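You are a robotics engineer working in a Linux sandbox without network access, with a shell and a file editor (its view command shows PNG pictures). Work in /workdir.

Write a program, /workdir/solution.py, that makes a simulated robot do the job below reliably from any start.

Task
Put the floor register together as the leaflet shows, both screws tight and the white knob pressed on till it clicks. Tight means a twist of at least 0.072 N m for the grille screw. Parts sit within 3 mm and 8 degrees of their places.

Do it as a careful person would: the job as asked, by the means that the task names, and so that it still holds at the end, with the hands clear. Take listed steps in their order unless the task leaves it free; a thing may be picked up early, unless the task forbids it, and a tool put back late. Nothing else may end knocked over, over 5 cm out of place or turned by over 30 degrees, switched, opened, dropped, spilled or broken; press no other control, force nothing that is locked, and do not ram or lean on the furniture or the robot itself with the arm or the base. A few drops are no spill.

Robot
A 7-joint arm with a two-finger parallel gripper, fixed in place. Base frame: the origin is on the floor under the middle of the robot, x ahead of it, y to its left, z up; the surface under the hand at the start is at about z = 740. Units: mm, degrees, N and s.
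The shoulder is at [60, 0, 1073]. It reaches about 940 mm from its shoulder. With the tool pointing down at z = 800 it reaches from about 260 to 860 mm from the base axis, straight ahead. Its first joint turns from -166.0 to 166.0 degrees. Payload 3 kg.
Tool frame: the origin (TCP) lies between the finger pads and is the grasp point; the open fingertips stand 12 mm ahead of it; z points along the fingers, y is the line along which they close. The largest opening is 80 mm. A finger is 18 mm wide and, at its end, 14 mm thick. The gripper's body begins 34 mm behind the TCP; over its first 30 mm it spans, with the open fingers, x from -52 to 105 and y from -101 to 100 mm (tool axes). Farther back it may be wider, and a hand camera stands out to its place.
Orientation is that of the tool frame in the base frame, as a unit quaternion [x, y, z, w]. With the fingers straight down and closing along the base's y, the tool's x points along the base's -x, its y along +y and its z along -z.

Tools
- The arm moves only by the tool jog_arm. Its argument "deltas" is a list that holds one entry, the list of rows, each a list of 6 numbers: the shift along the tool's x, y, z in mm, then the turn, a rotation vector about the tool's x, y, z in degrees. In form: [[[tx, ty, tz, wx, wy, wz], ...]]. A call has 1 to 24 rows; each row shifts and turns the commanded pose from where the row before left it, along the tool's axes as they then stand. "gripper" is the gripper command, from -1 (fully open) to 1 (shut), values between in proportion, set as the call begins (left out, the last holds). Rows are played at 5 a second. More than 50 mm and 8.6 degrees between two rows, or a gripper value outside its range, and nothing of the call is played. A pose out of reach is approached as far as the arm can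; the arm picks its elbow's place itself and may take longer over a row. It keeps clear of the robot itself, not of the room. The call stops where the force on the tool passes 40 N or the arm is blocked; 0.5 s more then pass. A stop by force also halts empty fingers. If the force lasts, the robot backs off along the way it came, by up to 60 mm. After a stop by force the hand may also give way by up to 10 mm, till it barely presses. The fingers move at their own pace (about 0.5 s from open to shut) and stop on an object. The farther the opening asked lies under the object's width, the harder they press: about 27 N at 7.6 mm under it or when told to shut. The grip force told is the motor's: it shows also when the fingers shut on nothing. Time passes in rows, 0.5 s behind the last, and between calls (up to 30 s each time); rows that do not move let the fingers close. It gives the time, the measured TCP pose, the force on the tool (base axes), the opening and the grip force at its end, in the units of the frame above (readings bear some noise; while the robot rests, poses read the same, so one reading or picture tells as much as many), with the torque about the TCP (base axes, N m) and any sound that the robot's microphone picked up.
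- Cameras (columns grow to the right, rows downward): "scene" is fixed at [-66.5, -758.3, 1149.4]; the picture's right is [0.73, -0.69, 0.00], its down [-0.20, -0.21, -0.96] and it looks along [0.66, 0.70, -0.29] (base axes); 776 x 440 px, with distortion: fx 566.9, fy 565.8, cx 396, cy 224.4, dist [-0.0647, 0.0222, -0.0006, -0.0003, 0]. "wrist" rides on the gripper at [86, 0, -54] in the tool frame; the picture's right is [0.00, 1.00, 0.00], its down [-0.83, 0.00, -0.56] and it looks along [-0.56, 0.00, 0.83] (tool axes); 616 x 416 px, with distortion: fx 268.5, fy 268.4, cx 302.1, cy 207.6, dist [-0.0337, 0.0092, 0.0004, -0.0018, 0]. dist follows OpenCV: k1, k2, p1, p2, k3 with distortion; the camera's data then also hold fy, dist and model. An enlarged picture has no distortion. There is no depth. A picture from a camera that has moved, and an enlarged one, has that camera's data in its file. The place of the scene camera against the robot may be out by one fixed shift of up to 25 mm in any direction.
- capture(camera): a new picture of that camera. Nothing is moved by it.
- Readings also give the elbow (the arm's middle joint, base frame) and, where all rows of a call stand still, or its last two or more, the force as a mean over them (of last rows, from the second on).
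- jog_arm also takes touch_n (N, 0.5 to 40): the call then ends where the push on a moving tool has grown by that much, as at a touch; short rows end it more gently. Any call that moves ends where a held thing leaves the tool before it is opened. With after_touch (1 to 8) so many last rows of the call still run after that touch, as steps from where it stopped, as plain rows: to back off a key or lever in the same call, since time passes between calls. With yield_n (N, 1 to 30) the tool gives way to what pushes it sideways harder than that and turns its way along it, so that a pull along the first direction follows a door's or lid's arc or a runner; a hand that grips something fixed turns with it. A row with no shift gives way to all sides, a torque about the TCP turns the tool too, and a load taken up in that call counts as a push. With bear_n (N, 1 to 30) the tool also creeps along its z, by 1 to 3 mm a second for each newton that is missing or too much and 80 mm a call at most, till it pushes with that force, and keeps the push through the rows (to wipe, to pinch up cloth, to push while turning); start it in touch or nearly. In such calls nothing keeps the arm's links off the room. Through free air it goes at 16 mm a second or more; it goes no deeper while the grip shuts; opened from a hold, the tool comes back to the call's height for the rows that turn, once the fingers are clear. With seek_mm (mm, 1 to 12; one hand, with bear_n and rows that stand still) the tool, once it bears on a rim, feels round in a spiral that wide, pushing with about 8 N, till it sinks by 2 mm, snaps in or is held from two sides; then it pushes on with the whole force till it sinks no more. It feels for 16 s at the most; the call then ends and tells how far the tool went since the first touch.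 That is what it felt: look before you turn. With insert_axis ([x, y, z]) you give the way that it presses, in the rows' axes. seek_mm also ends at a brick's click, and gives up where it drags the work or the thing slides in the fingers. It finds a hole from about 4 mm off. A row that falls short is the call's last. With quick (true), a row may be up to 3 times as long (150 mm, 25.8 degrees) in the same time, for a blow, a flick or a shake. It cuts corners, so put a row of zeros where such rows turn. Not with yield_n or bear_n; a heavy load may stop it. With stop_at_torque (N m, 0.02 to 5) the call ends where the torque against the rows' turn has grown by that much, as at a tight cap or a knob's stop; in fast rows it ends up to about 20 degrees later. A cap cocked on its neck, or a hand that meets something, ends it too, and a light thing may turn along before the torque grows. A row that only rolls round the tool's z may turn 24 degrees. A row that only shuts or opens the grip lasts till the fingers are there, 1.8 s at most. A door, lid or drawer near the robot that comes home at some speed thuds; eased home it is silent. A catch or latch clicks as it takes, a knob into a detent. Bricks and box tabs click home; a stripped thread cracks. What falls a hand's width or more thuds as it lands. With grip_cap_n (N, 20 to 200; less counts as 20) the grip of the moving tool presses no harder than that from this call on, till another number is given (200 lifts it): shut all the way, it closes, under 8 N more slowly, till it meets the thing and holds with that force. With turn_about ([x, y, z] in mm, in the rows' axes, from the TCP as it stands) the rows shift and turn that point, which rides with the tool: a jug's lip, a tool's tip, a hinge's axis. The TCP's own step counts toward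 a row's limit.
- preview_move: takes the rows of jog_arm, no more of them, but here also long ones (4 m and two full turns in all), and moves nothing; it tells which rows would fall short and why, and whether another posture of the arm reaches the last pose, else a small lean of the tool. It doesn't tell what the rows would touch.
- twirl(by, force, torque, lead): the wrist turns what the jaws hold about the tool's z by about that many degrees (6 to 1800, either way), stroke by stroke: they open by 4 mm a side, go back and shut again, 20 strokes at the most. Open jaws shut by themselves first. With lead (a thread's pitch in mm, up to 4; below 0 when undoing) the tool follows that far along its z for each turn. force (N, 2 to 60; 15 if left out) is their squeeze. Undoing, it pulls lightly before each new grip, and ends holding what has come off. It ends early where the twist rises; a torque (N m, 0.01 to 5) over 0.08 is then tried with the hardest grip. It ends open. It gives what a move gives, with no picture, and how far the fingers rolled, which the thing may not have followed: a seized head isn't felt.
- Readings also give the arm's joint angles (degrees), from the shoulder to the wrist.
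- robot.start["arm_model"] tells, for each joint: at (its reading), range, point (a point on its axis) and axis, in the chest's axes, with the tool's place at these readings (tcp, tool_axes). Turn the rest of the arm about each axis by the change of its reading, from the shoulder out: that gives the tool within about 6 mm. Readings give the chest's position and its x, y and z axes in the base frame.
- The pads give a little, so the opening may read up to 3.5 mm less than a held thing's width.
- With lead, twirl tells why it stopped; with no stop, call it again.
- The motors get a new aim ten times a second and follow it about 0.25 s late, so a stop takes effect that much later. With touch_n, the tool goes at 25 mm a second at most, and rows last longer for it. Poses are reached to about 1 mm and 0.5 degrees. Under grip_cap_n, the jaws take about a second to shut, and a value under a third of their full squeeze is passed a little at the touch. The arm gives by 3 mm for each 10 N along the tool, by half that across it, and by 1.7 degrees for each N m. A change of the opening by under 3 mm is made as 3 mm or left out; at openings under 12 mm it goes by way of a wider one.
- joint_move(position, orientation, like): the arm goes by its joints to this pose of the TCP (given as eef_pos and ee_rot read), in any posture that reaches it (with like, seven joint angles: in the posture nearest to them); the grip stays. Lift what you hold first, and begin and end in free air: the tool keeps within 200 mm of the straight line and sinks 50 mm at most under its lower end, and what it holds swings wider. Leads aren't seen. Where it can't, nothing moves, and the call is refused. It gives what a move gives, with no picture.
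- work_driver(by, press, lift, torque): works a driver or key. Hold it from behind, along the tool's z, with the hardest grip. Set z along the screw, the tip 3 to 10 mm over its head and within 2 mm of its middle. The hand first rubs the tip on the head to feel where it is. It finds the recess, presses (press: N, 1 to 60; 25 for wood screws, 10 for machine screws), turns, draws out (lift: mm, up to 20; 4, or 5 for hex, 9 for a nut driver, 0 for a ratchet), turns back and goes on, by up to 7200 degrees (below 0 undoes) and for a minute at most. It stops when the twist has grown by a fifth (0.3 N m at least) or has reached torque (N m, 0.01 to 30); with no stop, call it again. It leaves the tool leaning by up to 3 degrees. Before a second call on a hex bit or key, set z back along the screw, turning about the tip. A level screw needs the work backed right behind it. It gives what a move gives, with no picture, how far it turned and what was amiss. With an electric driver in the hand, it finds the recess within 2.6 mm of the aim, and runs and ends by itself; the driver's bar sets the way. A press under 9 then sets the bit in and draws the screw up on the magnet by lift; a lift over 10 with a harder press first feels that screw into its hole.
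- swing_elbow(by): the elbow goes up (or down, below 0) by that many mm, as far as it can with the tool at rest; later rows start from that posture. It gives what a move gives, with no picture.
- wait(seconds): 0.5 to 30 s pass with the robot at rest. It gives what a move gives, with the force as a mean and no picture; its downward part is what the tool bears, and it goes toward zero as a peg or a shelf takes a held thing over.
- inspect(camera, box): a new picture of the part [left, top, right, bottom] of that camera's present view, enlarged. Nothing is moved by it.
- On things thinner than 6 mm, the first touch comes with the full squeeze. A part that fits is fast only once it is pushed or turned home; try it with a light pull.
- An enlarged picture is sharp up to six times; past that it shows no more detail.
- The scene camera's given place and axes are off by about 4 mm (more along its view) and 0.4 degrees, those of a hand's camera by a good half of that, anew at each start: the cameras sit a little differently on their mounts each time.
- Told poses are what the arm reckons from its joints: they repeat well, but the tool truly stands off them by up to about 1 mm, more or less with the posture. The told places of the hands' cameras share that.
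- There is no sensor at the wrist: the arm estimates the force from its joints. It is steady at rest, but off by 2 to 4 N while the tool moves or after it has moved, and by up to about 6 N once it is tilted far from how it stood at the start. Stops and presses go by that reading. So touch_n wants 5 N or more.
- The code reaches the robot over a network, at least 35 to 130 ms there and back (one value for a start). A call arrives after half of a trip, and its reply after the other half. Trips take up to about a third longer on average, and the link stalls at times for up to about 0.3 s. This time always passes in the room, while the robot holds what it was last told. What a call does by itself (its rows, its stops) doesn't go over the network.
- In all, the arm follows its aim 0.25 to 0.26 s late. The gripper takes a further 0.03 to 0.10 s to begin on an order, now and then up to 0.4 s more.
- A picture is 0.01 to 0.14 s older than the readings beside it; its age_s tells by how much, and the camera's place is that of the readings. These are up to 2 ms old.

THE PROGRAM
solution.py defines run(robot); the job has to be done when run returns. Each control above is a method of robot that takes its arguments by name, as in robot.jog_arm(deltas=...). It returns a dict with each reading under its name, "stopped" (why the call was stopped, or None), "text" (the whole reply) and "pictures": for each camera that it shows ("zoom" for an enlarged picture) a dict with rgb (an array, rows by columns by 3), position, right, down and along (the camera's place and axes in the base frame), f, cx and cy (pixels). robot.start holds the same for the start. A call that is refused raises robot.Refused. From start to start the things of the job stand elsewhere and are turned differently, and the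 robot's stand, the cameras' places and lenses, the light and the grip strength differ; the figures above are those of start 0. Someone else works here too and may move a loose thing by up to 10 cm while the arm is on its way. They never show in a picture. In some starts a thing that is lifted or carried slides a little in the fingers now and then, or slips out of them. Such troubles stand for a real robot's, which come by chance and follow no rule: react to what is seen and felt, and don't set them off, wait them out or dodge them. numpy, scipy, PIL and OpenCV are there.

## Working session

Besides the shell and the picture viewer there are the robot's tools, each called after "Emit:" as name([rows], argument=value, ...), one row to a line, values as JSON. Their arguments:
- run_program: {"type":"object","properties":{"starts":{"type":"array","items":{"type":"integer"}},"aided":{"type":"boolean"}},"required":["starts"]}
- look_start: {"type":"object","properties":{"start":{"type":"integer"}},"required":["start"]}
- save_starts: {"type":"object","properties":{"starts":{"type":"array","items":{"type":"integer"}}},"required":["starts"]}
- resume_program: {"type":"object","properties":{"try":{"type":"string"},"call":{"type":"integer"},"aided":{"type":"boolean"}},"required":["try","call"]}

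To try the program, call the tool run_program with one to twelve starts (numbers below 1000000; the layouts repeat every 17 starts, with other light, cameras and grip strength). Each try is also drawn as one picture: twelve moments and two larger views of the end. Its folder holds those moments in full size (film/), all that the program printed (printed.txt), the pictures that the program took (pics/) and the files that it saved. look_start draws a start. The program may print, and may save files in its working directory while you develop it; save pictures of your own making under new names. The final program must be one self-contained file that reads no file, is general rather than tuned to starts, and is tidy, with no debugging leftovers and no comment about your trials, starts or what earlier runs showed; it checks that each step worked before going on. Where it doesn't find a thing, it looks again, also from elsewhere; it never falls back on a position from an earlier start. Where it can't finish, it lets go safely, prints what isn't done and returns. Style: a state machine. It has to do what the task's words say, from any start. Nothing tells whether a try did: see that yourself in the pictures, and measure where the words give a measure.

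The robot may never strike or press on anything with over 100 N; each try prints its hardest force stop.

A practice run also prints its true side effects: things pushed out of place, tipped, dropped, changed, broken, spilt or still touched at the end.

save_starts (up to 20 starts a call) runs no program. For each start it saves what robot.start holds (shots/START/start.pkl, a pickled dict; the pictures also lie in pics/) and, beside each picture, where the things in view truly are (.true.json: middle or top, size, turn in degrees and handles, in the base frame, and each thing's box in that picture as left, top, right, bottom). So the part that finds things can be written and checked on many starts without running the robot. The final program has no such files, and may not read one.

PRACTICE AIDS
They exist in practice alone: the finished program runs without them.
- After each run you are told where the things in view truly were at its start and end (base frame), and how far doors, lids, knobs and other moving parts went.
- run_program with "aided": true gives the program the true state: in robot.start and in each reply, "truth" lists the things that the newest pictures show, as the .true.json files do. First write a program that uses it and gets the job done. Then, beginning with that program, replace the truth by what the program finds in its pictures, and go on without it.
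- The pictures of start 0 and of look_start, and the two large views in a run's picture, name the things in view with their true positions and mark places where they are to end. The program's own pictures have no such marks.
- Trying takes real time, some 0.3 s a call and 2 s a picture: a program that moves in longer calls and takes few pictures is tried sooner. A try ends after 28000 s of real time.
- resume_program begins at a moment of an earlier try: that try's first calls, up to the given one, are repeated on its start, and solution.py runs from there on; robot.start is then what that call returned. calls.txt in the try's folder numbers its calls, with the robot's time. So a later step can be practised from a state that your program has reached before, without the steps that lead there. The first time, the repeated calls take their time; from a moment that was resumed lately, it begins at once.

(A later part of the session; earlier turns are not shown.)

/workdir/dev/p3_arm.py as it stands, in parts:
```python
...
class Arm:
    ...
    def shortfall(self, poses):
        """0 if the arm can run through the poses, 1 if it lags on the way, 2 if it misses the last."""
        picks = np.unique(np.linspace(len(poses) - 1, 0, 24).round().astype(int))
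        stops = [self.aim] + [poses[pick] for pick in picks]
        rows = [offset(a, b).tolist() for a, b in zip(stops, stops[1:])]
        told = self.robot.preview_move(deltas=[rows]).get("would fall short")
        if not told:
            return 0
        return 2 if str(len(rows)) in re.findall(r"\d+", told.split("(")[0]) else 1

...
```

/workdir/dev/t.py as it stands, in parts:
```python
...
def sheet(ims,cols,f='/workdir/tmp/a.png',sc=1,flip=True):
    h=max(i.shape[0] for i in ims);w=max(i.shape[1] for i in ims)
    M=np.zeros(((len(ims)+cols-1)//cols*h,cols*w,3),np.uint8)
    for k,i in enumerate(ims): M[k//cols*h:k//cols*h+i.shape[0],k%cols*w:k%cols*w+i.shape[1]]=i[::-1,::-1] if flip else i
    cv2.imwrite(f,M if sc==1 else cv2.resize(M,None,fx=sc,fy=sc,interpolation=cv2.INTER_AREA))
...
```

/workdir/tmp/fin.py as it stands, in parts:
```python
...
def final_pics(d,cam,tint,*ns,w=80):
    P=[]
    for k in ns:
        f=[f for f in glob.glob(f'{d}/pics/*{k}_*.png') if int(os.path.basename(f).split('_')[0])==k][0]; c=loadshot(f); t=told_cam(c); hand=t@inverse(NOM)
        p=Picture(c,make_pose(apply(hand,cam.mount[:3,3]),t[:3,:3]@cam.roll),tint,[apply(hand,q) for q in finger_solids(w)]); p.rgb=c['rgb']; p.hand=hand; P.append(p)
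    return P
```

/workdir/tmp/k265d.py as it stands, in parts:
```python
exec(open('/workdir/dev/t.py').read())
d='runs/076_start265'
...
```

```bash
cd /workdir && sed -n 470,860p dev/p4_job.py
```

```text
        # A thin rod may be hidden or dull in one of the pictures.
        for least in (3, 2) if long.radius < 10 else (3,):
            lines = list(self.lines_in(long, points[votes >= least]))
            if lines:
                break
        return lines

    def lines_in(self, long, points):
        points = points[self.bench.bears(points)]
        for pose, corners in self.lookalikes(5):
            points = points[box_gaps(corners, apply(inverse(pose), points)) > 0]
        points = points[::len(points) // 3000 + 1]
        for _ in range(3):
            if len(points) > 20:
                ends, near = line_through(points, long.radius, long.length, self.chance)
                points = points[~near]
                if np.linalg.norm(ends[1] - ends[0]) > 0.25 * long.length:
                    yield ends

    def search_long(self, kind, spot):
        marks, visited = LONG[kind], []
        span, close = max(190, 0.75 * marks[0].length), 0.6 * marks[0].length + 50
        wide = self.three_views(spot + 20 * UP, span)
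        middles = [ends.mean(0) for long in marks for ends in self.spines(long, wide, spot, span)]
        for middle in sorted(middles, key=lambda middle: np.linalg.norm(middle - spot) // 60):
            if all(np.linalg.norm(middle - other) > 25 for other in visited):
                visited.append(middle)
                fit = self.fit_near(kind, self.three_views(middle, close), middle, close)
                if fit.score > 0.45:
                    return fit.pose
        return None

    def fit_near(self, kind, pictures, place, half):
        """The best fit round a place of a long thing that is not one of those known."""
        marks = [np.zeros(3), LONG[kind][0].spine[:3, 3]]
        known = [apply(thing.pose, marks) for thing in self.bench.things if kind in thing.kind]
        lines = [(long, ends) for long in LONG[kind] for ends in self.spines(long, pictures, place, half)[:1]]
        fits = [self.fit_long(long, pictures, ends) for long, ends in lines]
        if kind == "driver" and best_fit(fits).score < 0.45:
            fits += [self.fit_by_cap(pictures, ends.mean(0)) for _, ends in lines]
        return best_fit(fit for fit in fits if all(
            np.linalg.norm(other - apply(fit.pose, marks), axis=1).min() > 8 for other in known))

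    def fit_by_cap(self, pictures, cap):
        """The best fit of a driver on the table with a cap there; the grille may hide the other."""
        roofs = self.bench.hiders([thing for thing in self.bench.things if thing.kind != "grille"], 1)
        lying = [nudged(flat_pose(*cap[:2], yaw), DRIVER_LIE) @ make_pose([-along, 0, 0])
                 for along in (-17, 65) for yaw in range(0, 360, 12)]
        lying.sort(key=lambda pose: -filling(DRIVER.solids[1], pose, pictures))
        whole = best_fit(fit_shape(DRIVER, pictures, pose, FLAT, 8, roofs, 0.8) for pose in lying[:16])
        caps = fit_shape(DRIVER_CAPS, pictures, whole.pose, (2, 2, 2, 0, 1, 1), 3, roofs, 0.8)
        shown = max(filling(solid, caps.pose, pictures) for solid in DRIVER_CAPS.solids)
        return caps._replace(score=caps.score * shown * (caps.count > 80))

    def fit_long(self, long, pictures, ends):
        """The best fit of a long thing whose spine runs through the ends."""
        def fit_at(spine):
            fit = fit_shape(long.shape, pictures, spine @ inverse(long.spine), (5, 5, 5, 10, 10, 10),
                            5 + long.length / 50, slack=0.8)
            corners = apply(fit.pose, long.shape.corners)
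            sunk = np.any((corners[:, 2] < TABLE - 4) & self.bench.bears(corners))
            return fit._replace(score=fit.score + 0.05 * (fit.pose[2, 2] - 1) - 0.5 * sunk
                                - self.lacking(long.shape, fit.pose, pictures))

        spines = []
        for first, last in (ends, ends[::-1]):
            along, unseen = unit(last - first), long.length - np.linalg.norm(last - first)
            rot = turn_z(heading(along)) @ turn([0, angle_between(along, UP) - 90, 0])
            for slide, spin in itertools.product((-0.5, 0, 0.5) if unseen > 8 else (0,), long.spins):
                spines.append(make_pose(ends.mean(0) + slide * unseen * along, rot @ turn([spin, 0, 0])))
        best = best_fit(map(fit_at, spines))
        for _ in range(2):
            best = best_fit([best] + [
                fit_at(nudged(best.pose @ long.spine, [slide * long.length, 0, 0, 0, 0, 0]))
                for slide in (0, 0.03, -0.03, 0.06, -0.06)])
        if long.shape is LOUVER and self.fork_evidence(best.pose, pictures) < 0:
            turned_over = fit_at(nudged(best.pose, [0, 0, 1.2, 180, 0, 0]) @ long.spine)
            return turned_over._replace(score=best.score)
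        return best

    @staticmethod
    def lacking(shape, pose, pictures):
        """What a fit loses where the tie bar's stem or the louver's rod does not show."""
        if shape is BAR_BACK:
            return 0.4 * (1 - filling(BAR.solids[-1], pose, pictures))
        if shape is LOUVER:
            return max(0, 0.5 - max(filling(LOUVER.solids[0], pose, [picture]) for picture in pictures))
        return 0

    @staticmethod
    def fork_evidence(pose, pictures):
        """Above zero if a louver so posed looks rough on its fork's side and smooth on its back."""
        axes = np.meshgrid(np.arange(-9, 10, 0.7), np.arange(-10, 10, 0.7), [0.6])
        patch, evidence = apply(pose, np.stack(axes, -1)[:, :, 0]), 0.0
        for picture in pictures:
            shades = cv2.GaussianBlur(sample(picture.tone("shade"), picture.project(patch)), (0, 0), 1)
            rough = np.abs(cv2.Laplacian(shades, -1, ksize=3))[2:-2, 2:-2].mean()
            facing = unit(picture.eye - pose[:3, 3]) @ pose[:3, 2]
            evidence += facing ** 3 * np.clip(np.log(rough / 0.09 + 1e-3), -2, 1)
        return evidence

    # -- picking up and putting down

    def take_hold(self, thing, grasp, widths):
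        """From above the grasp: down, shut, and check that the opening lies within widths."""
        arm = self.arm
        grasp = raised(grasp, max(0, TABLE + 1 - apply(grasp, hand_skin(round(arm.width)))[:, 2].min()))
        above = arm.aim[2, 3] - grasp[2, 3]
        arm.go(raised(grasp, above), step=15)
        if arm.feel(-(above - 3) * UP, 10, step=5):
            raise self.lose(thing, f"something is in the way of the {thing.kind}")
        with contextlib.suppress(Trouble):
            arm.settle(grasp, (1.0, 0.8, 0.8), 2, touch_n=12)
        self.shut_on(thing, widths)

    def pinch(self, thing, grip, widths, aside=0.0, sink=2.5, lane=UP):
        """In by the lane, down till the fingertips touch, aside as far as is free, and shut."""
        arm = self.arm
        hover = raised(grip, 14 if lane is UP else 3)
        run = (arm.aim[:3, 3] - hover[:3, 3]) @ lane
        arm.go(shifted(hover, run * lane), step=15)
        if not arm.feel(-run * lane, 10, step=5):
            arm.settle(hover, (0.6, 0.6, 0.8), 3, touch_n=12)
            arm.feel(grip[:3, 3] - hover[:3, 3] - sink * UP, 6)
        if (arm.pose[:3, 3] - grip[:3, 3]) @ lane > 2.5:
            raise self.lose(thing, f"something is in the way of the {thing.kind}")
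        if aside:
            arm.rise(1.5)
            arm.feel(aside * unit(grip[:3, 0] * [1, 1, 0]), 5, step=1)
            arm.feel(-2.5 * UP, 5, step=1)
        self.shut_on(thing, widths)

    def shut_on(self, thing, widths):
        arm = self.arm
        opening = arm.width
        if not widths[0] < arm.grip(0) < widths[1]:
            arm.grip(opening)
            raise self.lose(thing, f"the fingers missed the {thing.kind}")
        self.bench.forget(thing)
        self.held, self.stray = Thing(thing.kind, inverse(arm.pose) @ thing.pose), None
        self.home, self.least_width = thing.pose, 0.55 * widths[0]

    def centre_hold(self, point=(0, 0, 0), across=(0, 1, 0)):
        """The jaws have centred this point of the held thing, and squared its sides there."""
        hold = self.held.pose
        line = hold[:3, :3] @ across
        rot = turn_onto(line, [0, np.sign(line[1]), 0]) @ hold[:3, :3]
        self.held.pose = make_pose(apply(hold, point) * [1, 0, 1] - rot @ point, rot)

    def hand_for(self, pose):
        """The hand's pose that brings the held thing to this pose."""
        return pose @ inverse(self.held.pose)

    def tip(self):
        """Where the working end of the held screw, driver or knob is."""
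        return apply(self.arm.pose @ self.held.pose, [TIPS[self.held.kind], 0, 0])

    def tip_is_at(self, point, direction):
        """A touch has shown that, along this direction, the tip is level with the point."""
        shift = direction * ((point - self.tip()) @ direction)
        self.held.pose = shifted(self.held.pose, shift @ self.arm.pose[:3, :3])

    def upright(self, tip, yaw):
        """The hand that holds the screw or driver plumb, with its tip at that point."""
        hold = self.held.pose
        rot = turn_onto(hand_down(yaw) @ hold[:3, 0], -UP) @ hand_down(yaw)
        return make_pose(tip - rot @ apply(hold, [TIPS[self.held.kind], 0, 0]), rot)

    def slant(self):
        """The slant of the held screw or driver."""
        return slant_of(self.held.pose[:3, 0])

    def propped(self, tip, yaw, lean, tilt):
        """The hand, so tilted, with the held thing's tip at a point and its shaft leaning so."""
        pivot = tip - TIPS[self.held.kind] * hand_down(yaw, lean)[:, 2]
        return make_pose(pivot - hand_down(yaw, tilt) @ self.held.place, hand_down(yaw, tilt))

    def swivelled(self, slant):
        """The held thing has been swung in the fingers to this slant."""
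        self.held.pose = make_pose(self.held.place,
                                   turn([0, slant - self.slant(), 0]) @ self.held.pose[:3, :3])

    def put_down(self, pose):
        """Lowers the held thing to about this pose until it rests there, and lets go."""
        self.travel(raised(self.hand_for(pose), 25))
        if not self.arm.feel(-17 * UP, 8, step=3):
            self.arm.feel(-16 * UP, 6)
        self.let_go(self.arm.width + 12, 50)

    def let_go(self, width, height):
        self.arm.grip(width)
        self.held, self.stray = None, Thing(self.held.kind, self.arm.pose @ self.held.pose)
        self.arm.rise(min(height, 15), step=5)
        self.arm.rise(height - min(height, 15), step=25)

    # -- righting a thing that lies awkwardly

    @staticmethod
    def righting(kind, up, turns):
        """(cost, turn): of these turns of the hand, the one that brings the tool's up nearest to up."""
        leans = np.degrees(np.arccos(np.clip(turns[:, 2] @ up, -1, 1)))
        costs = leans / (2 if kind == "tie bar" else 6) + 3 * np.abs(turns[:, 2, 1])
        return costs.min(), turns[costs.argmin()]

    def grip_offers(self, thing, pose, grip, skews):
        """(cost, hand, opening, pose, grip) for each way to put the fingers round this grip."""
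        point = apply(pose, grip.point)
        turns = LAYING_TURNS[LAYING_TURNS[:, 2, 0] > -(grip.point[2] + 18) / 100]
        for across in np.outer((1, -1), pose[:3, :3] @ grip.across):
            slope = 90 - angle_between(across, UP)
            rolls = {float(np.clip(slope + askew, -most, most)) for most in (4, 12, 22) for askew in skews
                     if abs(slope) < most + 28}
            for roll, skew, tilt in itertools.product(rolls, skews, (-48, -40, -28, -14, 0, 14)):
                rot = turn_z(heading(across) - 90 + skew) @ turn([roll, 0, 0]) @ hand_down(0, tilt)
                up = turn_onto(across @ rot, [0, 1, 0]) @ (pose[:3, 2] @ rot)
                righting = self.righting(thing.kind, up, turns)[0]
                if grip is TAB_EDGES:
                    righting = abs(slant_of(-up)) / 15 if -44 < slant_of(-up) < 47 else 25
                cost = (grip.cost + righting + abs(tilt) / 15 + abs(roll) / 10
                        + (abs(slope - roll) + abs(skew)) / 4)
                for depth, gap in itertools.product((2, 7, 10.5), (16, 9)):
                    hand = make_pose(point - rot @ [tilt * depth / 90, 0, depth], rot)
                    opening = grip.width + gap
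                    sunk = TABLE - apply(hand, np.concatenate(fingertips(opening)))[:, 2].min()
                    if sunk < 1.5:
                        yield (cost + depth / 5 + 12 / gap + self.chance.uniform(0, 1.5),
                               raised(hand, max(sunk, 0)), opening, pose, grip)

    def plan_rescue(self, thing, skews=(0,)):
        """Any grip on the thing, askew by one of these angles, after which it can be set down right."""
        axis = np.array(ROUND_ABOUT.get(thing.kind, (0, 0, 0)))
        poses = [thing.pose @ make_pose([0, 0, 0], turn(axis * spin))
                 for spin in (range(0, 360, 15) if axis.any() else [0])]
        offers = [offer for pose in poses for grip in GRIPS[thing.kind]
                  for offer in self.grip_offers(thing, pose, grip, skews)]
        if not axis.any():
            offers = [offer for offer in offers if self.arm.strain(offer[1]) < 1 and thing.distance(
                apply(offer[1], hand_skin(2 * math.ceil(offer[2] / 2))), hollow=True) > 1]
        return self.cheapest(offers, [thing], 0.5, spare=3, aslant=True)

    def can_stroke(self, thing, stroke, opening):
        """Whether the fingers can go down at the stroke's start and along it, meeting only the thing."""
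        hands = [hand for pair in zip(stroke, stroke[1:]) for hand in [pair[0]] + way(*pair, 25)]
        return (max(map(self.arm.strain, stroke)) < 0.9 and self.way_in(stroke[0], opening) is UP
                and thing.distance(apply(stroke[0], hand_skin(opening)), hollow=True) > 2
                and all(self.bench.room(hand, opening, spare=3) > 2 for hand in hands))

    def plan_topple(self, louver):
        """(stroke, opening): fingers to either side of the fork tip an overturned louver back."""
        across, along, fork = louver.pose[:3, :3].T
        if fork[2] > 0.2 or abs(along[2]) > 0.3:
            return None
        ahead = unit(np.cross(along, UP))
        ahead *= -np.sign(ahead @ (fork if fork[2] > -0.95 else across))
        edge = min(apply(louver.pose, [[20, 0, 0], [-20, 0, 2]]), key=lambda point: point @ ahead)
        floor = apply(louver.pose, LOUVER.corners)[:, 2].min()
        for lowest, tilt, side in itertools.product((4, 9, 14), (0, -20), (0, 180)):
            rot = hand_down(heading(ahead) + side, tilt)
            stroke = [make_pose(np.r_[(edge + run * ahead)[:2], floor + height] - TIP_REACH * rot[:, 2], rot)
                      for run, height in ((-18, lowest), (-9, lowest), (16, 21), (50, 21))]
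            if self.can_stroke(louver, stroke, 26):
                return stroke, 26
        return None

    def plan_push(self, thing):
        """(stroke, opening): shut fingers move a part of the thing into the open."""
        bench, offers = self.bench, []
        points = np.concatenate([apply(pose, skin(corners, 18)) for pose, corners in thing.boxes()])
        picks = self.chance.permutation(points)[:100]
        for point, angle, length in itertools.product(picks, range(0, 360, 30), (45, 75)):
            ahead = turn_z(angle)[:, 0]
            ends = np.array([point, point + length * ahead])
            far = np.maximum(np.linalg.norm(ends[:, :2], axis=1) - EASY_REACH, 0)
            before, after = np.min([other.gaps(ends) + 30 * (other.kind in GRIPS)
                                    for other in bench.things], 0) - 2 * far
            if after > before + 10 and bench.bears(point + 150 * ahead):
                tips = np.r_[point[:2], max(point[2] - 5, bench.level_under(point) + 1.5)]
                for side, tilt in itertools.product(range(0, 360, 90), (0, -20, -38)):
                    rot = hand_down(angle + side, tilt)
                    cost = length + before - after + abs(tilt) / 8 + self.chance.uniform(0, 10)
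                    offers.append((cost, [make_pose(tips + run * ahead - TIP_REACH * rot[:, 2], rot)
                                          for run in (-22, length)]))
        for _, stroke in sorted(offers, key=lambda offer: offer[0]):
            if self.can_stroke(thing, stroke, 0):
                return stroke, 0
        raise Trouble(f"the {thing.kind} lies where the fingers cannot reach it")

    def plan_bed(self, wishes, holds, rest):
        """A pose for the held thing on the table: one of the wishes, or where a hold is easy.

        rest gives the axes, in the thing's own, that are to stand upright; holds are told in those.
        """
        hold, load = self.held.pose @ rest, self.load()
        low, body = np.r_[load, np.concatenate(fingertips(self.arm.width))], hand_skin(20)
        spare = (body[body[:, 2] < -15] @ LAYING_TURNS[:, 2].T).min(0) - (low @ LAYING_TURNS[:, 2].T).min(0)
        _, lean = self.righting(self.held.kind, hold[:3, 2], LAYING_TURNS[spare >= min(4.5, spare.max())])
        lowest = (low @ lean[2]).min()
        beds = [(-20, wish) for wish in wishes] + [
            (0, flat_pose(*spot[:2], yaw_of(self.bench.pose) + yaw))
            for spot in self.free_spots() for yaw in range(0, 360, 45)]
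        offers = []
        for cost, bed in beds:
            rot = turn_z(yaw_of(bed) - heading(lean @ hold[:3, 1]) + 90) @ lean
            hand = make_pose([*(bed[:3, 3] - rot @ hold[:3, 3])[:2], TABLE - lowest], rot)
            cost += (np.linalg.norm(hand[:3, 3] - self.arm.pose[:3, 3]) / 80 + self.chance.uniform(0, 1)
                     + min(6 * self.arm.strain(bed @ easy) + 12 * (self.bench.room(bed @ easy, 32) < 3)
                           for easy in holds))
            offers.append((cost, hand, self.arm.width + 12))
        plan = self.cheapest(offers, least_room=4, spare=8, load=load)
        if plan is None:
            raise Trouble(f"no free place for the {self.held.kind}")
        return plan[1] @ self.held.pose
```

```bash
cd /workdir && cat dev/t.py; cat dev/build.py; head -3 runs/078_start273/calls.txt | cut -c1-300; grep -n work_driver runs/078_start273/calls.txt | cut -c1-250; grep -n work_driver runs/078_start279/calls.txt | cut -c1-250
```

```text
"""offline harness"""
import pickle,glob,json,os,sys,time
import numpy as np
np.set_printoptions(precision=2,suppress=True,linewidth=170)
open('/workdir/tmp/all.py','w').write(''.join(open(_f).read() for _f in sorted(glob.glob('/workdir/dev/p[0-9]_*.py')))); exec(compile(open('/workdir/tmp/all.py').read(),'/workdir/tmp/all.py','exec'))
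def told_cam(c): return make_pose(c['position'],Rotation.from_matrix(np.stack([c['right'],c['down'],c['along']],1)).as_matrix())
def data(s):
    d=pickle.load(open(f'/workdir/runs/019_start{s}/data.pkl','rb'))
    for l in d['log']:
        l['shot']=dict(l['cam'],rgb=cv2.imdecode(l['jpg'],1)); l['hand']=make_pose(l['eef'],Rotation.from_quat(l['rot']).as_matrix())
    return d
def loadshot(f):
    c=json.load(open(f.replace('.png','.json'))); c['rgb']=cv2.imread(f)[:,:,::-1].copy(); return c
def draw(pic,rgb,shape,pose,im=None,col=(0,255,0),sc=1,hiders=()):
    if im is None: im=cv2.resize(rgb[:,:,::-1],None,fx=sc,fy=sc,interpolation=cv2.INTER_CUBIC)
    for tone,pts,px,n in shape.outline(pic,pose,list(hiders)):
        for p in (px+.5)*sc-.5: im[int(round(p[1])),int(round(p[0]))]=col
    return im
def sheet(ims,cols,f='/workdir/tmp/a.png',sc=1,flip=True):
    h=max(i.shape[0] for i in ims);w=max(i.shape[1] for i in ims)
    M=np.zeros(((len(ims)+cols-1)//cols*h,cols*w,3),np.uint8)
    for k,i in enumerate(ims): M[k//cols*h:k//cols*h+i.shape[0],k%cols*w:k%cols*w+i.shape[1]]=i[::-1,::-1] if flip else i
    cv2.imwrite(f,M if sc==1 else cv2.resize(M,None,fx=sc,fy=sc,interpolation=cv2.INTER_AREA))
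def fp(p): return np.r_[p[:3,3],yaw_of(p)]
def calibrate(shot,mount,width):
    tips=Shape(*[('dark',apply(inverse(mount),t)) for t in fingertips(width)],sharp=lambda p:(lambda q:(abs(q[:,1])<width/2+8)&(q[:,2]>-6))(apply(mount,p)))
    p=Picture(shot,np.eye(4)); f=fit_shape(tips,[p],np.eye(4),(3,3,4,0,0,.3),3,slack=.25)
    return mount@inverse(f.pose),f,p,tips
def prep(s):
    d=data(s); L=d['log']; M0=inverse(L[0]['hand'])@told_cam(L[0]['cam'])
    l=[l for l in L if l['tag']=='tile'][0]; M,f,_,_=calibrate(l['shot'],M0,l['width'])
    F=[t for t in d['truth'] if t['name']=='register frame'][0]; F0=flat_pose(*F['centre'][:2],F['yaw'])
    for l in L: l['pic']=Picture(l['shot'],l['hand']@M,hiders=[apply(l['hand'],c) for c in finger_solids(l['width'])])
    p=L[1]['pic']; g=apply(F0,np.stack(np.meshgrid(np.arange(-450,450,10.),np.arange(-250,100,10.),[0]),-1).reshape(-1,3)); px=p.project(g); px=px[p.shows(px)]
    tint=[float(np.median(sample(h,px))) for h in p.hues()]
    for l in L: l['pic'].tint=tint
    d['F']=F0; d['M']=M; d['tag']=lambda t:[l for l in L if l['tag']==t]; d['T']=lambda n:[t for t in d['truth'] if t['name']==n]
    return d
NOM=make_pose([86,0,-54],np.array([[0,1,0],[-.8273,0,-.5618],[-.5618,0,.8273]]).T)
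class Unkeep(pickle.Unpickler):
    def persistent_load(s, p): return vars(s).setdefault('things', {}).setdefault(p[0], Thing(p[1], np.array(p[2])))
def state(f):
    S=Unkeep(open(f,'rb')).load()
    if S['bench'] is None: return None
    job=Job.__new__(Job); vars(job).update(mishaps=[],fitted={},heads={},stray=None,chance=np.random.default_rng(0)); vars(job).update(S['st']); job.bench=Bench(S['bench'][0])
    if S.get('new'): job.bench.things=S['bench'][1]
    else:
        vars(job).pop('empty_slots',None); job.bench.things=[Thing(*t) for t in S['bench'][1]]; job.held=S['held'] and Thing(*S['held'])
    job.arm=Arm.__new__(Arm); job.arm.aim=job.arm.pose=S['aim']; job.arm.shoulder=S['shoulder']; job.arm.width=30; job.arm.caution=1.0
    job.camera=Camera.__new__(Camera); vars(job.camera).update(S['cam']); return job
def pic(job,f,w):
    c=loadshot(f); hand=told_cam(c)@inverse(NOM); return Picture(c,hand@job.camera.mount,job.camera.tint,[apply(hand,q) for q in finger_solids(w)])
def show(job): print([(t.kind,*apply(inverse(job.bench.pose),t.place)[:2].round().astype(int).tolist(),round(wrap(yaw_of(t.pose)-yaw_of(job.bench.pose)))) for t in job.bench.things[2:]])
_fit=fit_shape
def verbose():
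    global fit_shape
    def fit_shape(shape,pictures,guess,*a,**k):
        f=_fit(shape,pictures,guess,*a,**k); print('  fit',next((k for k,v in globals().items() if v is shape),'?'),offset(guess,f.pose),round(f.score,2),f.count,fp(f.pose)); return f
def takes(run):
    run=glob.glob(f'/workdir/runs/{run:03d}_*')[0] if isinstance(run,int) else run
    T=pickle.load(open(run+'/takes.pkl','rb')); out=[]
    files=[f for f in sorted(glob.glob(run+'/pics/*.png'),key=lambda f:int(os.path.basename(f).split('_')[0])) if 'scene' not in f and not os.path.basename(f).startswith('000')]
    for t,f in zip(T,files[-len(T):]):
        c=loadshot(f); p=Picture(c,t['pose'],t['tint'],t['hiders']); p.rgb=c['rgb']; p.file=f
        for k in ('call','hand','width','mount','who','step'): setattr(p,k,t[k])
        out.append(p)
    return out
def truth(start):
    seen={}
    for f in glob.glob(f'/workdir/shots/{start%17}/pics/*.true.json'):
        j=json.load(open(f)); j=j if isinstance(j,list) else j.get('things',j)
        for t in j: seen[(t['name'],tuple(np.round(t.get('centre',t.get('top')))))]=t
    return list(seen.values())
def tone_im(p,name): return np.dstack([np.clip(p.tone(name)*160+60,0,255).astype(np.uint8)]*3)
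def measure(make,x0,cases,spread=FLAT,reach=3,rounds=4,slack=.4,prior=2.0,hiders=()):
    """cases: (pictures, pose). Alternates pose fits and a joint linear step on the dimensions."""
    x=np.array(x0,float); poses=[c[1] for c in cases]; free=np.flatnonzero(spread); n=len(x)
    for r in range(rounds):
        shape=make(*x); H=np.eye(n)/prior**2; g=(np.array(x0)-x)/prior**2; scores=[]
        for i,(pics,_) in enumerate(cases):
            f=_fit(shape,pics,poses[i],spread,reach,hiders,slack); poses[i]=pose=f.pose; scores.append(round(f.score,2)); J=[];R=[];W=[]
            for p in pics:
                sc=p.pixels_per_mm(apply(pose,shape.middle)); placed=shape.placed(pose)
                idx=[k for k,(t,_) in enumerate(shape.solids) if t]
                for tone,pts,px,nm in shape.outline(p,pose,list(hiders)):
                    k=min(idx,key=lambda k:np.abs(depth_in(p.hull(placed[k])[0],p.flatten(apply(pose,pts)))).mean())
                    gaps,falls=find_edges(p.tone(tone),px,nm,max(2,1.5*sc),1.5); fl=p.flatten(apply(pose,pts)); d0=depth_in(p.hull(placed[k])[0],fl)
                    cols=[(depth_in(p.hull(make(*(x+.05*np.eye(n)[j])).placed(pose)[k])[0],fl)-d0)*p.focal[0]/.05/sc for j in range(n)]
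                    cols+=[((p.project(apply(nudged(pose,.01*np.eye(6)[j]),pts))-px)*nm).sum(1)*100/sc for j in free]
                    J.append(np.stack(cols,1)); R.append(gaps/sc); W.append(np.clip(falls/.3-.2,0,1)/(1+(gaps/sc/.8)**2)**2)
            J,R,W=map(np.concatenate,(J,R,W)); A=(J.T*W)@J; b=J.T@(W*R); D=np.linalg.inv(A[n:,n:]+np.diag(np.array(spread,float)[free]**-2))
            H+=A[:n,:n]-A[:n,n:]@D@A[n:,:n]; g+=b[:n]-A[:n,n:]@D@b[n:]
        x+=np.linalg.solve(H,g); print(r,x,scores)
    return x,poses
def collected():
    out=[]
    for d in sorted(glob.glob('/workdir/runs/04[23]_start*')):
        s=int(d.split('start')[1])
        if s==124: continue
        job=state(sorted(glob.glob(d+'/state*.pkl'),key=lambda f:int(f.split('state')[1][:-4]))[-1]) if len(glob.glob(d+'/state*.pkl'))>1 else None
        out.append((s,d))
    return out
def lastjob(d): return state(sorted(glob.glob(d+'/state*.pkl'),key=lambda f:int(f.split('state')[1][:-4]))[-1])
ALL={}
def things(s):
    if not ALL:
        for k in range(17): ALL[k]=truth(k)
        for f in glob.glob('/workdir/runs/04[23]_start*/truth.pkl'): ALL[int(f.split('start')[1].split('/')[0])%17]+=pickle.load(open(f,'rb'))
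        for k in range(17):
            try: ALL[k]+=pickle.load(open(f'/workdir/runs/019_start{k}/data.pkl','rb'))['truth']
            except Exception: pass
            u=[]
            for t in ALL[k]:
                if 'centre' in t and not any(v['name']==t['name'] and np.linalg.norm(np.subtract(v['centre'],t['centre']))<15 for v in u): u.append(t)
            ALL[k]=u
    return ALL[s%17]
def before(d,call):
    n=max(k for k in (int(os.path.basename(f)[5:-4]) for f in glob.glob(d+'/state*.pkl')) if k<call)
    return n,state(f'{d}/state{n}.pkl')
def rundirs(*rs): return [d for r in rs for d in sorted(glob.glob(f'/workdir/runs/{r:03d}_start*'))]
def searches(run,kind):
    """(dir, call, job, last three pictures, logged result)"""
    import re
    for d in rundirs(run):
        T=None
        for l in open(d+'/log.txt'):
            if ' SEARCH '+kind in l:
                c=int(l[1:].split()[0]); T=T or takes(d); n,job=before(d,c)
                yield d[-3:],c,job,[p for p in T if n<p.call<=c],re.sub(r'array|\s+',' ',l.split('->')[1])[:110]
"""build.py final | dev [statefile [experiment.py]]"""
import glob,sys,base64
src=''.join(open(f).read() for f in sorted(glob.glob('/workdir/dev/p[0-9]_*.py')))
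if sys.argv[1]=='dev':
    res=base64.b64encode(open(sys.argv[2],'rb').read()).decode() if len(sys.argv)>2 and sys.argv[2]!='-' else ''
    src+='\nSTEP_NAMES="find_frame look_round take_louver seat_louver check_louvers take_bar seat_bar check_bar clear_screws take_grille seat_grille check_grille take_screw insert_screw run_in_screw take_driver align_driver tighten_screw return_driver take_knob set_knob_on press_knob finish find_stray take_stray push_stray lay_stray clear_slot".split()\nRESUME=%r\nFRESH=dict(least_width=1.0,driver_home=None,loose_heads={},suspect=None,mishaps=[])\n'%res+open('/workdir/dev/debug.py').read()
    if len(sys.argv)>3: src+='\n'+open(sys.argv[3]).read()
open('/workdir/solution.py','w').write(src); compile(src,'s','exec'); print(len(src.split('\n')),'lines')
1 1.6 s jog_arm
2 5.2 s jog_arm
3 6.2 s wait
613:613 1216.6 s work_driver
630:630 1280.5 s work_driver
751:751 1549.7 s work_driver
538:538 1104.2 s work_driver
560:560 1194.3 s work_driver
583:583 1243.0 s work_driver
```

```bash
cd /workdir && sed -n '600,830p' runs/078_start273/calls.txt | awk '{printf "%s:%s:%s ", $1,$2,$4} END{print ""}' | sed 's/jog_arm/j/g; s/preview_move/p/g'; ls runs/078_start273/pics | grep png | sort -n | tail -60 | tr '\n' ' '; cat runs/078_start273/pics/$(ls runs/078_start273/pics | grep json | sort -n | tail -1); cat dev/debug.py
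```

```text
600:1146.5:wait 601:1146.6:inspect 602:1146.9:p 603:1149.9:j 604:1151.0:wait 605:1151.0:inspect 606:1152.7:j 607:1155.5:j 608:1156.7:j 609:1158.0:j 610:1159.1:j 611:1160.3:j 612:1161.5:j 613:1216.6:work_driver 614:1218.6:j 615:1220.6:j 616:1221.0:p 617:1225.5:j 618:1230.1:j 619:1231.4:j 620:1233.2:j 621:1234.3:wait 622:1234.4:inspect 623:1234.8:p 624:1237.8:j 625:1238.8:wait 626:1238.9:inspect 627:1240.6:j 628:1243.2:j 629:1244.5:j 630:1280.5:work_driver 631:1282.5:j 632:1284.6:j 633:1284.9:p 634:1288.3:j 635:1289.6:j 636:1290.9:j 637:1292.7:j 638:1293.8:wait 639:1293.8:inspect 640:1295.2:wait 641:1297.2:j 642:1297.5:p 643:1300.5:j 644:1305.2:j 645:1306.5:j 646:1308.3:j 647:1309.3:wait 648:1309.4:inspect 649:1310.8:wait 650:1312.8:j 651:1313.0:p 652:1315.0:j 653:1316.1:wait 654:1318.9:j 655:1319.0:p 656:1323.0:j 657:1324.1:wait 658:1324.2:inspect 659:1324.4:p 660:1328.0:j 661:1329.1:wait 662:1329.2:inspect 663:1329.4:p 664:1333.0:j 665:1334.0:wait 666:1334.1:inspect 667:1334.4:p 668:1338.8:j 669:1339.9:wait 670:1340.0:inspect 671:1340.2:p 672:1343.8:j 673:1344.8:wait 674:1344.9:inspect 675:1345.1:p 676:1348.7:j 677:1349.8:wait 678:1349.9:inspect 679:1376.4:p 680:1379.6:j 681:1380.8:j 682:1383.4:j 683:1384.6:j 684:1385.6:j 685:1387.0:j 686:1390.2:j 687:1392.7:j 688:1393.6:p 689:1394.8:j 690:1395.9:wait 691:1398.7:j 692:1398.8:p 693:1404.6:j 694:1406.0:j 695:1407.1:wait 696:1407.2:inspect 697:1407.3:p 698:1409.3:j 699:1410.4:wait 700:1410.5:inspect 701:1410.7:p 702:1412.6:j 703:1413.7:wait 704:1413.8:inspect 705:1414.1:p 706:1416.1:j 707:1417.2:wait 708:1417.2:inspect 709:1417.4:p 710:1421.0:j 711:1422.3:wait 712:1422.4:inspect 713:1422.6:p 714:1426.2:j 715:1427.3:wait 716:1427.4:inspect 717:1428.1:p 718:1431.5:j 719:1432.6:wait 720:1432.7:inspect 721:1432.9:p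 722:1438.3:j 723:1439.3:j 724:1440.5:j 725:1443.5:j 726:1444.8:j 727:1446.0:j 728:1447.5:j 729:1449.7:j 730:1450.2:p 731:1455.7:j 732:1457.3:j 733:1461.8:j 734:1467.3:j 735:1468.7:j 736:1470.7:j 737:1470.8:p 738:1472.8:j 739:1477.8:j 740:1479.1:j 741:1480.9:j 742:1482.0:wait 743:1482.1:inspect 744:1482.6:p 745:1488.0:j 746:1489.0:wait 747:1489.2:inspect 748:1490.8:j 749:1493.8:j 750:1495.0:j 751:1549.7:work_driver 752:1551.7:j 753:1553.7:j 754:1554.0:p 755:1559.4:j 756:1560.4:j 757:1565.2:j 758:1570.7:j 759:1571.8:wait 760:1573.7:j 761:1573.9:p 762:1576.5:j 763:1581.5:j 764:1587.1:j 765:1588.2:wait 766:1590.2:j 767:1590.3:p 768:1592.9:j 769:1597.9:j 770:1603.5:j 771:1604.6:wait 772:1606.6:j 773:1606.8:p 774:1609.4:j 775:1614.3:j 776:1620.0:j 777:1621.1:wait 778:1623.1:j 779:1623.3:p 780:1625.9:j 781:1630.9:j 782:1636.5:j 783:1636.6:p 784:1639.5:j 785:1644.5:j 786:1650.0:j 787:1651.1:wait 788:1653.1:j 789:1653.3:p 790:1655.9:j 791:1660.9:j 792:1666.4:j 793:1667.5:wait 794:1669.5:j 795:1669.7:p 796:1672.3:j 797:1677.3:j 798:1683.0:j 799:1684.1:wait 800:1686.1:j 801:1686.2:p 802:1688.8:j 803:1693.8:j 804:1699.2:j 805:1700.3:wait 806:1702.3:j 807:1702.5:p 808:1705.1:j 809:1710.1:j 810:1715.7:j 811:1715.8:p 812:1718.6:j 813:1723.6:j 814:1729.2:j 815:1730.3:wait 816:1732.3:j 817:1732.4:p 818:1735.0:j 819:1740.0:j 820:1745.6:j 821:1746.7:wait 822:1748.7:j 823:1748.8:p 824:1751.4:j 825:1756.4:j 826:1762.0:j 827:1763.1:wait 828:1765.1:j 829:1765.2:p 830:1767.8:j 
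337_zoom.png 341_zoom.png 345_zoom.png 372_zoom.png 376_zoom.png 380_zoom.png 384_zoom.png 389_zoom.png 393_zoom.png 419_zoom.png 424_zoom.png 428_zoom.png 432_zoom.png 436_zoom.png 440_wrist.png 456_zoom.png 460_zoom.png 464_zoom.png 469_zoom.png 473_zoom.png 477_zoom.png 482_zoom.png 486_zoom.png 490_wrist.png 500_wrist.png 514_zoom.png 518_zoom.png 522_zoom.png 526_zoom.png 540_zoom.png 544_zoom.png 573_zoom.png 577_zoom.png 581_zoom.png 585_zoom.png 602_zoom.png 606_zoom.png 632_zoom.png 636_zoom.png 658_zoom.png 663_zoom.png 681_zoom.png 685_zoom.png 699_zoom.png 708_zoom.png 718_zoom.png 722_zoom.png 726_zoom.png 730_zoom.png 734_zoom.png 738_zoom.png 757_zoom.png 761_zoom.png 765_zoom.png 769_zoom.png 773_zoom.png 777_zoom.png 781_zoom.png 805_zoom.png 809_zoom.png {"position": [546.4, 127.4, 1063.3], "right": [-0.9997, -0.0228, 0.0005], "down": [-0.0185, 0.8252, 0.5645], "along": [-0.0132, 0.5643, -0.8255], "f": 1603.8, "cx": 313.8, "cy": 659.9, "age_s": 0.038}

# ======== dev only
import io, os, pickle, base64, time, sys, traceback
np.set_printoptions(precision=2, suppress=True, linewidth=200)
DBG = dict(n=0, calls=0, t=0, truth={}, pics=0)
INJECT = {}; WILD = 0
INJ = dict(held=None, left=None, rng=np.random.default_rng())
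def inject(f, kw):
    job = DBG.get('job'); held = job and job.held
    if not held or not INJECT: return None
    if held is not INJ['held']:
        p, most, far = INJECT.get(held.kind, (0, 0, 0))
        INJ.update(held=held, left=INJ['rng'].uniform(15, far) if most > 0 and INJ['rng'].random() < p else None)
    if INJ['left'] is None or 'touch_n' in kw or 'gripper' in kw: return None
    rows = kw['deltas'][0]; run = np.cumsum(np.linalg.norm(np.array(rows)[:, :3], axis=1))
    if run[-1] < INJ['left']: INJ['left'] -= run[-1]; return None
    f(deltas=[rows[:int(np.argmax(run >= INJ['left'])) + 1]]); INJ['left'] = None
    g = INJ['rng']
    if g.random() < WILD:
        r = f(deltas=[[[0] * 6] * 2]); R = Rotation.from_quat(r['ee_rot']).as_matrix(); w = g.uniform(-1, 1, 3) * [45, 40, 0]
        f(deltas=[[[*(R.T @ UP * g.uniform(25, 40)), 0, 0, 0]] * 2 + [[0, 0, 0, *(w / 8)]] * 8]); DBG['calls'] += 2; log('WILD', w)
    p, most, far = INJECT[held.kind]; INJECT[held.kind] = (p, most - 1, far)
    f(deltas=[[[0] * 6] * 3], gripper=1 - (job.arm.width + 14) / 40); r = f(deltas=[[[0] * 6] * 3], gripper=1.0); DBG['calls'] += 2
    return dict(r, stopped='the held thing left the tool (injected)')
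class Spy:
    def __init__(s, r): s.r = r; s.start = r.start; s.Refused = r.Refused
    def __getattr__(s, name):
        f = getattr(s.r, name)
        def call(**kw):
            r = (inject(f, kw) if name == 'jog_arm' else None) or f(**kw); DBG['calls'] += 1; DBG['t'] = r.get('time_s', DBG['t'])
            if name in ('capture', 'inspect'): DBG['pics'] += 1
            if r.get('truth'): DBG['truth'] = r['truth']
            if r.get('stopped') or r.get('heard') or name in ('twirl', 'work_driver'):
                log('   ', name, {k: v for k, v in kw.items() if k != 'deltas'}, '->', r.get('stopped'), r.get('heard') or '', np.array(r['eef_pos']), 'F', np.array(r['ft_force']), 'w', r['grip_width'], r['text'].split('time_s')[0][:400] + ' ... ' + ' | '.join(l for l in r['text'].split('\n')[1:] if l.split(':')[0] not in ('eef_pos', 'ee_rot', 'ft_force', 'grip_width', 'elbow', 'chest position', 'chest axes')) if name != 'jog_arm' else '')
            return r
        return call
LOG = open('log.txt', 'w')
def log(*a):
    print(f"[{DBG['calls']} {DBG['t']:.0f}s]", *a, file=LOG, flush=True)
_print = print
def print(*a, **k):
    if 'file' in k: return _print(*a, **k)
    _print(*a); log('PRINT', *a)
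_fit = fit_shape
PENDING = {}
def report_fit(who, f, shape, pictures, guess, hiders):
    name = next((k for k, v in globals().items() if v is shape), '?')
    DBG['n'] += 1
    log(f"  fit#{DBG['n']} {name} {who} d", offset(guess, f.pose), f'score {f.score:.2f} n {f.count} at', f.pose[:3, 3], f'{yaw_of(f.pose):.1f}')
    if who not in ('find', 'find_leaflet', '<listcomp>'):
        ims = []
        for p in pictures:
            im = np.clip(np.exp(p.logs) - 6, 0, 255); im = (255 * (im / 255) ** 0.7).astype(np.uint8)[:, :, ::-1].copy()
            for tone, pts, px, n in shape.outline(p, f.pose, list(hiders)):
                for q in px: im[int(round(q[1])), int(round(q[0]))] = (0, 255, 0)
            ims.append(cv2.resize(im[::-1, ::-1], (616, 416)) if abs(im.shape[0] - 416) > 3 else np.pad(im[::-1, ::-1], ((0, 4), (0, 4), (0, 0)))[:416, :616])
        cv2.imwrite(f"fit{DBG['n']:03d}_{name}.jpg", np.hstack(ims), [1, 92])
def fit_shape(shape, pictures, guess, spread, reach, hiders=(), slack=0.4):
    f = _fit(shape, pictures, guess, spread, reach, hiders, slack); who = sys._getframe(1).f_code.co_name
    if who in QUIET: PENDING[id(f)] = (f, shape, pictures, guess, hiders)
    else: report_fit(who, f, shape, pictures, guess, hiders)
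    return f
_best = best_fit
def best_fit(fits):
    fits = list(fits); f = _best(fits)
    who = sys._getframe(1).f_code.co_name; hit = [v for v in PENDING.values() if v[0].pose is f.pose]
    if who == 'locate_knob' and PENDING: hit = [(f, KNOB_BODY, [v[2][0] for v in list(PENDING.values())[:3]], f.pose, ())]
    if hit: report_fit(who + str([round(float(g), 2) for g in sorted([g.score for g in fits], reverse=True)[:5]]), *hit[0])
    PENDING.clear(); return f
QUIET = ('<genexpr>', 'fit_at', 'locate_knob', 'fit_by_sight_lines')
_lk = Hands.locate_knob
def locate_knob(s, place):
    r = _lk(s, place); B = inverse(s.bench.pose); log('   locate_knob', apply(B, place), '->', None if r is None else (apply(B, r[:3, 3]), (B @ r)[:3, 2])); return r
Hands.locate_knob = locate_knob
_settle = Arm.settle
def settle(s, goal, *a, **k):
    c = DBG['calls']; _settle(s, goal, *a, **k); log('   settle', DBG['calls'] - c, 'miss', offset(s.pose, goal), 'aim', offset(s.pose, s.aim)[:3], 'j', np.array(s.reply['joint angles']).round())
Arm.settle = settle
_feel = Arm.feel
def feel(s, shift, *a, **k):
    r = _feel(s, shift, *a, **k); log('   feel', np.array(shift), r, 'h', round(s.height, 2), 'aim', offset(s.pose, s.aim)[:3], 'F', s.reply['ft_force']); return r
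Arm.feel = feel
_grip = Arm.grip
def grip(s, w):
    r = _grip(s, w); log('   grip', w, '->', r, s.reply['finger_force']); return r
Arm.grip = grip
_check = Hands.check_hold
def check_hold(s, *a, **k):
    _check(s, *a, **k); log('   held', s.held.kind, s.held.pose[:3, 3], 'x', s.held.pose[:3, 0] * 57.3, 'y', s.held.pose[:3, 1] * 57.3)
Hands.check_hold = check_hold
_loc = Job.locate_screw
def locate_screw(s, place):
    r = _loc(s, place); log('   locate', apply(inverse(s.bench.pose), place), '->', None if r is None else (apply(inverse(s.bench.pose), r[:3, 3]), r[:3, 0])); return r
Job.locate_screw = locate_screw
_search = Hands.search
def search(s, kind, place):
    r = _search(s, kind, place); B = inverse(s.bench.pose)
    log('SEARCH', kind, apply(B, place), '->', None if r is None else (apply(B, r[:3, 3]), 'x', (B @ r)[:3, 0], 'z', (B @ r)[:3, 2]),
        [(apply(B, t.get('centre', t.get('top'))), t.get('yaw')) for t in DBG['truth'] if kind in t['name'] and np.linalg.norm((np.array(t.get('centre', t.get('top'))) - (place if r is None else r[:3, 3]))[:2]) < 120]); return r
Hands.search = search
_survey = Hands.survey
def survey(s):
    _survey(s); log('SURVEY', [(t.kind, *apply(inverse(s.bench.pose), t.place)[:2].round().astype(int).tolist(), round(wrap(yaw_of(t.pose) - yaw_of(s.bench.pose)))) for t in s.bench.things[2:]])
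Hands.survey = survey
class Keep(pickle.Pickler):
    def persistent_id(s, o): return (id(o), o.kind, o.pose.tolist()) if isinstance(o, Thing) else None
class Unkeep(pickle.Unpickler):
    def persistent_load(s, p): return vars(s).setdefault('things', {}).setdefault(p[0], Thing(p[1], np.array(p[2])))
def snapshot(job, name):
    cam = {k: v for k, v in vars(job.camera).items() if k not in ('robot', 'arm')}
    cam['shot'] = {k: (v if k != 'rgb' else v.shape) for k, v in cam['shot'].items()}
    st = {k: v for k, v in vars(job).items() if k not in ('robot', 'arm', 'camera', 'bench', 'troubles')}
    bench = job.bench and (job.bench.pose, job.bench.things)
    with open(f"state{DBG['calls']}.pkl", 'wb') as f:
        Keep(f).dump(dict(step=name, cam=cam, st=st, bench=bench, aim=job.arm.aim, shoulder=job.arm.shoulder, calls=DBG['calls'], new=1))
def wrap_step(name):
    f = getattr(Job, name)
    def step(job):
        log('STEP', name); DBG['step'] = name; DBG['job'] = job; snapshot(job, name)
        try: return f(job)
        except Trouble as e: log('TROUBLE', name, e); raise
        except ValueError: log('TROUBLE', traceback.format_exc()); raise
    step.__name__ = name; setattr(Job, name, step)
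for _n in STEP_NAMES:
    if hasattr(Job, _n): wrap_step(_n)
_run = run
def restore(robot, S):
    job = Job.__new__(Job); job.robot = robot
    job.arm = Arm.__new__(Arm); job.arm.robot = robot; job.arm.sounds = []; job.arm.caution = 1.0; job.arm.take(robot.start); job.arm.aim = S['aim']; job.arm.shoulder = S['shoulder']; job.arm.wrist_range = (-209, 119)
    job.camera = Camera.__new__(Camera); vars(job.camera).update(S['cam'], robot=robot, arm=job.arm); job.camera.shot['rgb'] = np.zeros(job.camera.shot['rgb'], np.uint8)
    vars(job).update(FRESH); vars(job).update(S['st']); job.troubles = (Trouble, robot.Refused, ValueError)
    job.bench = Bench(S['bench'][0]); job.bench.things = S['bench'][1]
    DBG['calls'] = S['calls']
    return job
def run(robot):
    robot = Spy(robot); t0 = time.time()
    try:
        if RESUME:
            S = Unkeep(io.BytesIO(base64.b64decode(RESUME))).load(); job = restore(robot, S)
            if 'experiment' in globals(): experiment(job)
            else: job.work(getattr(job, S['step'])); print('undone', job.undone())
        else: _run(robot)
    except Exception:
        log(traceback.format_exc()); _print(traceback.format_exc()[-900:])
    _print(f"calls {DBG['calls']} pics {DBG['pics']} sim {DBG['t']:.0f}s real {time.time() - t0:.0f}s cpu {time.process_time():.0f}s")
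_take = Camera.take
TAKES = []
def take(s, *a, **k):
    p = _take(s, *a, **k)
    TAKES.append(dict(call=DBG['calls'], pose=p.pose, tint=p.tint, hiders=p.hiders, hand=s.arm.pose, width=s.arm.width, mount=s.mount, who=sys._getframe(1).f_code.co_name, step=DBG.get('step')))
    pickle.dump(TAKES, open('takes.pkl', 'wb')); return p
Camera.take = take

_mb = Job.measure_bit
def measure_bit(s):
    _mb(s); log('   bit', s.driver_tip(), s.slant())
Job.measure_bit = measure_bit
_drive = Job.drive
def drive(s, x, top, yaw):
    log('   drive', x, 'top', top - s.hole(x)); r = _drive(s, x, top, yaw); log('   drive ->', r); return r
Job.drive = drive
```

```bash
cd /workdir && python3 - <<'E'
exec(open('/workdir/dev/t.py').read())
d='runs/078_start273/pics/'
ims=[]
for k in (658,681,699,708,718,722,726,730,734,738,757,761,765,769,773,777,781,805):
    f=glob.glob(d+f'{k}_*.png')[0]; im=cv2.imread(f); im=cv2.resize(im,(410,277))[::-1,::-1].copy(); cv2.putText(im,str(k),(5,22),0,.7,(0,0,255),2); ims.append(im)
sheet(ims,4,flip=False)
E
ls runs/078_start273/film
```

```text
00_0s.png
01_58s.png
02_109s.png
03_189s.png
04_298s.png
05_460s.png
06_664s.png
07_850s.png
08_1093s.png
09_1450s.png
10_1815s.png
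11_2168s.png
```

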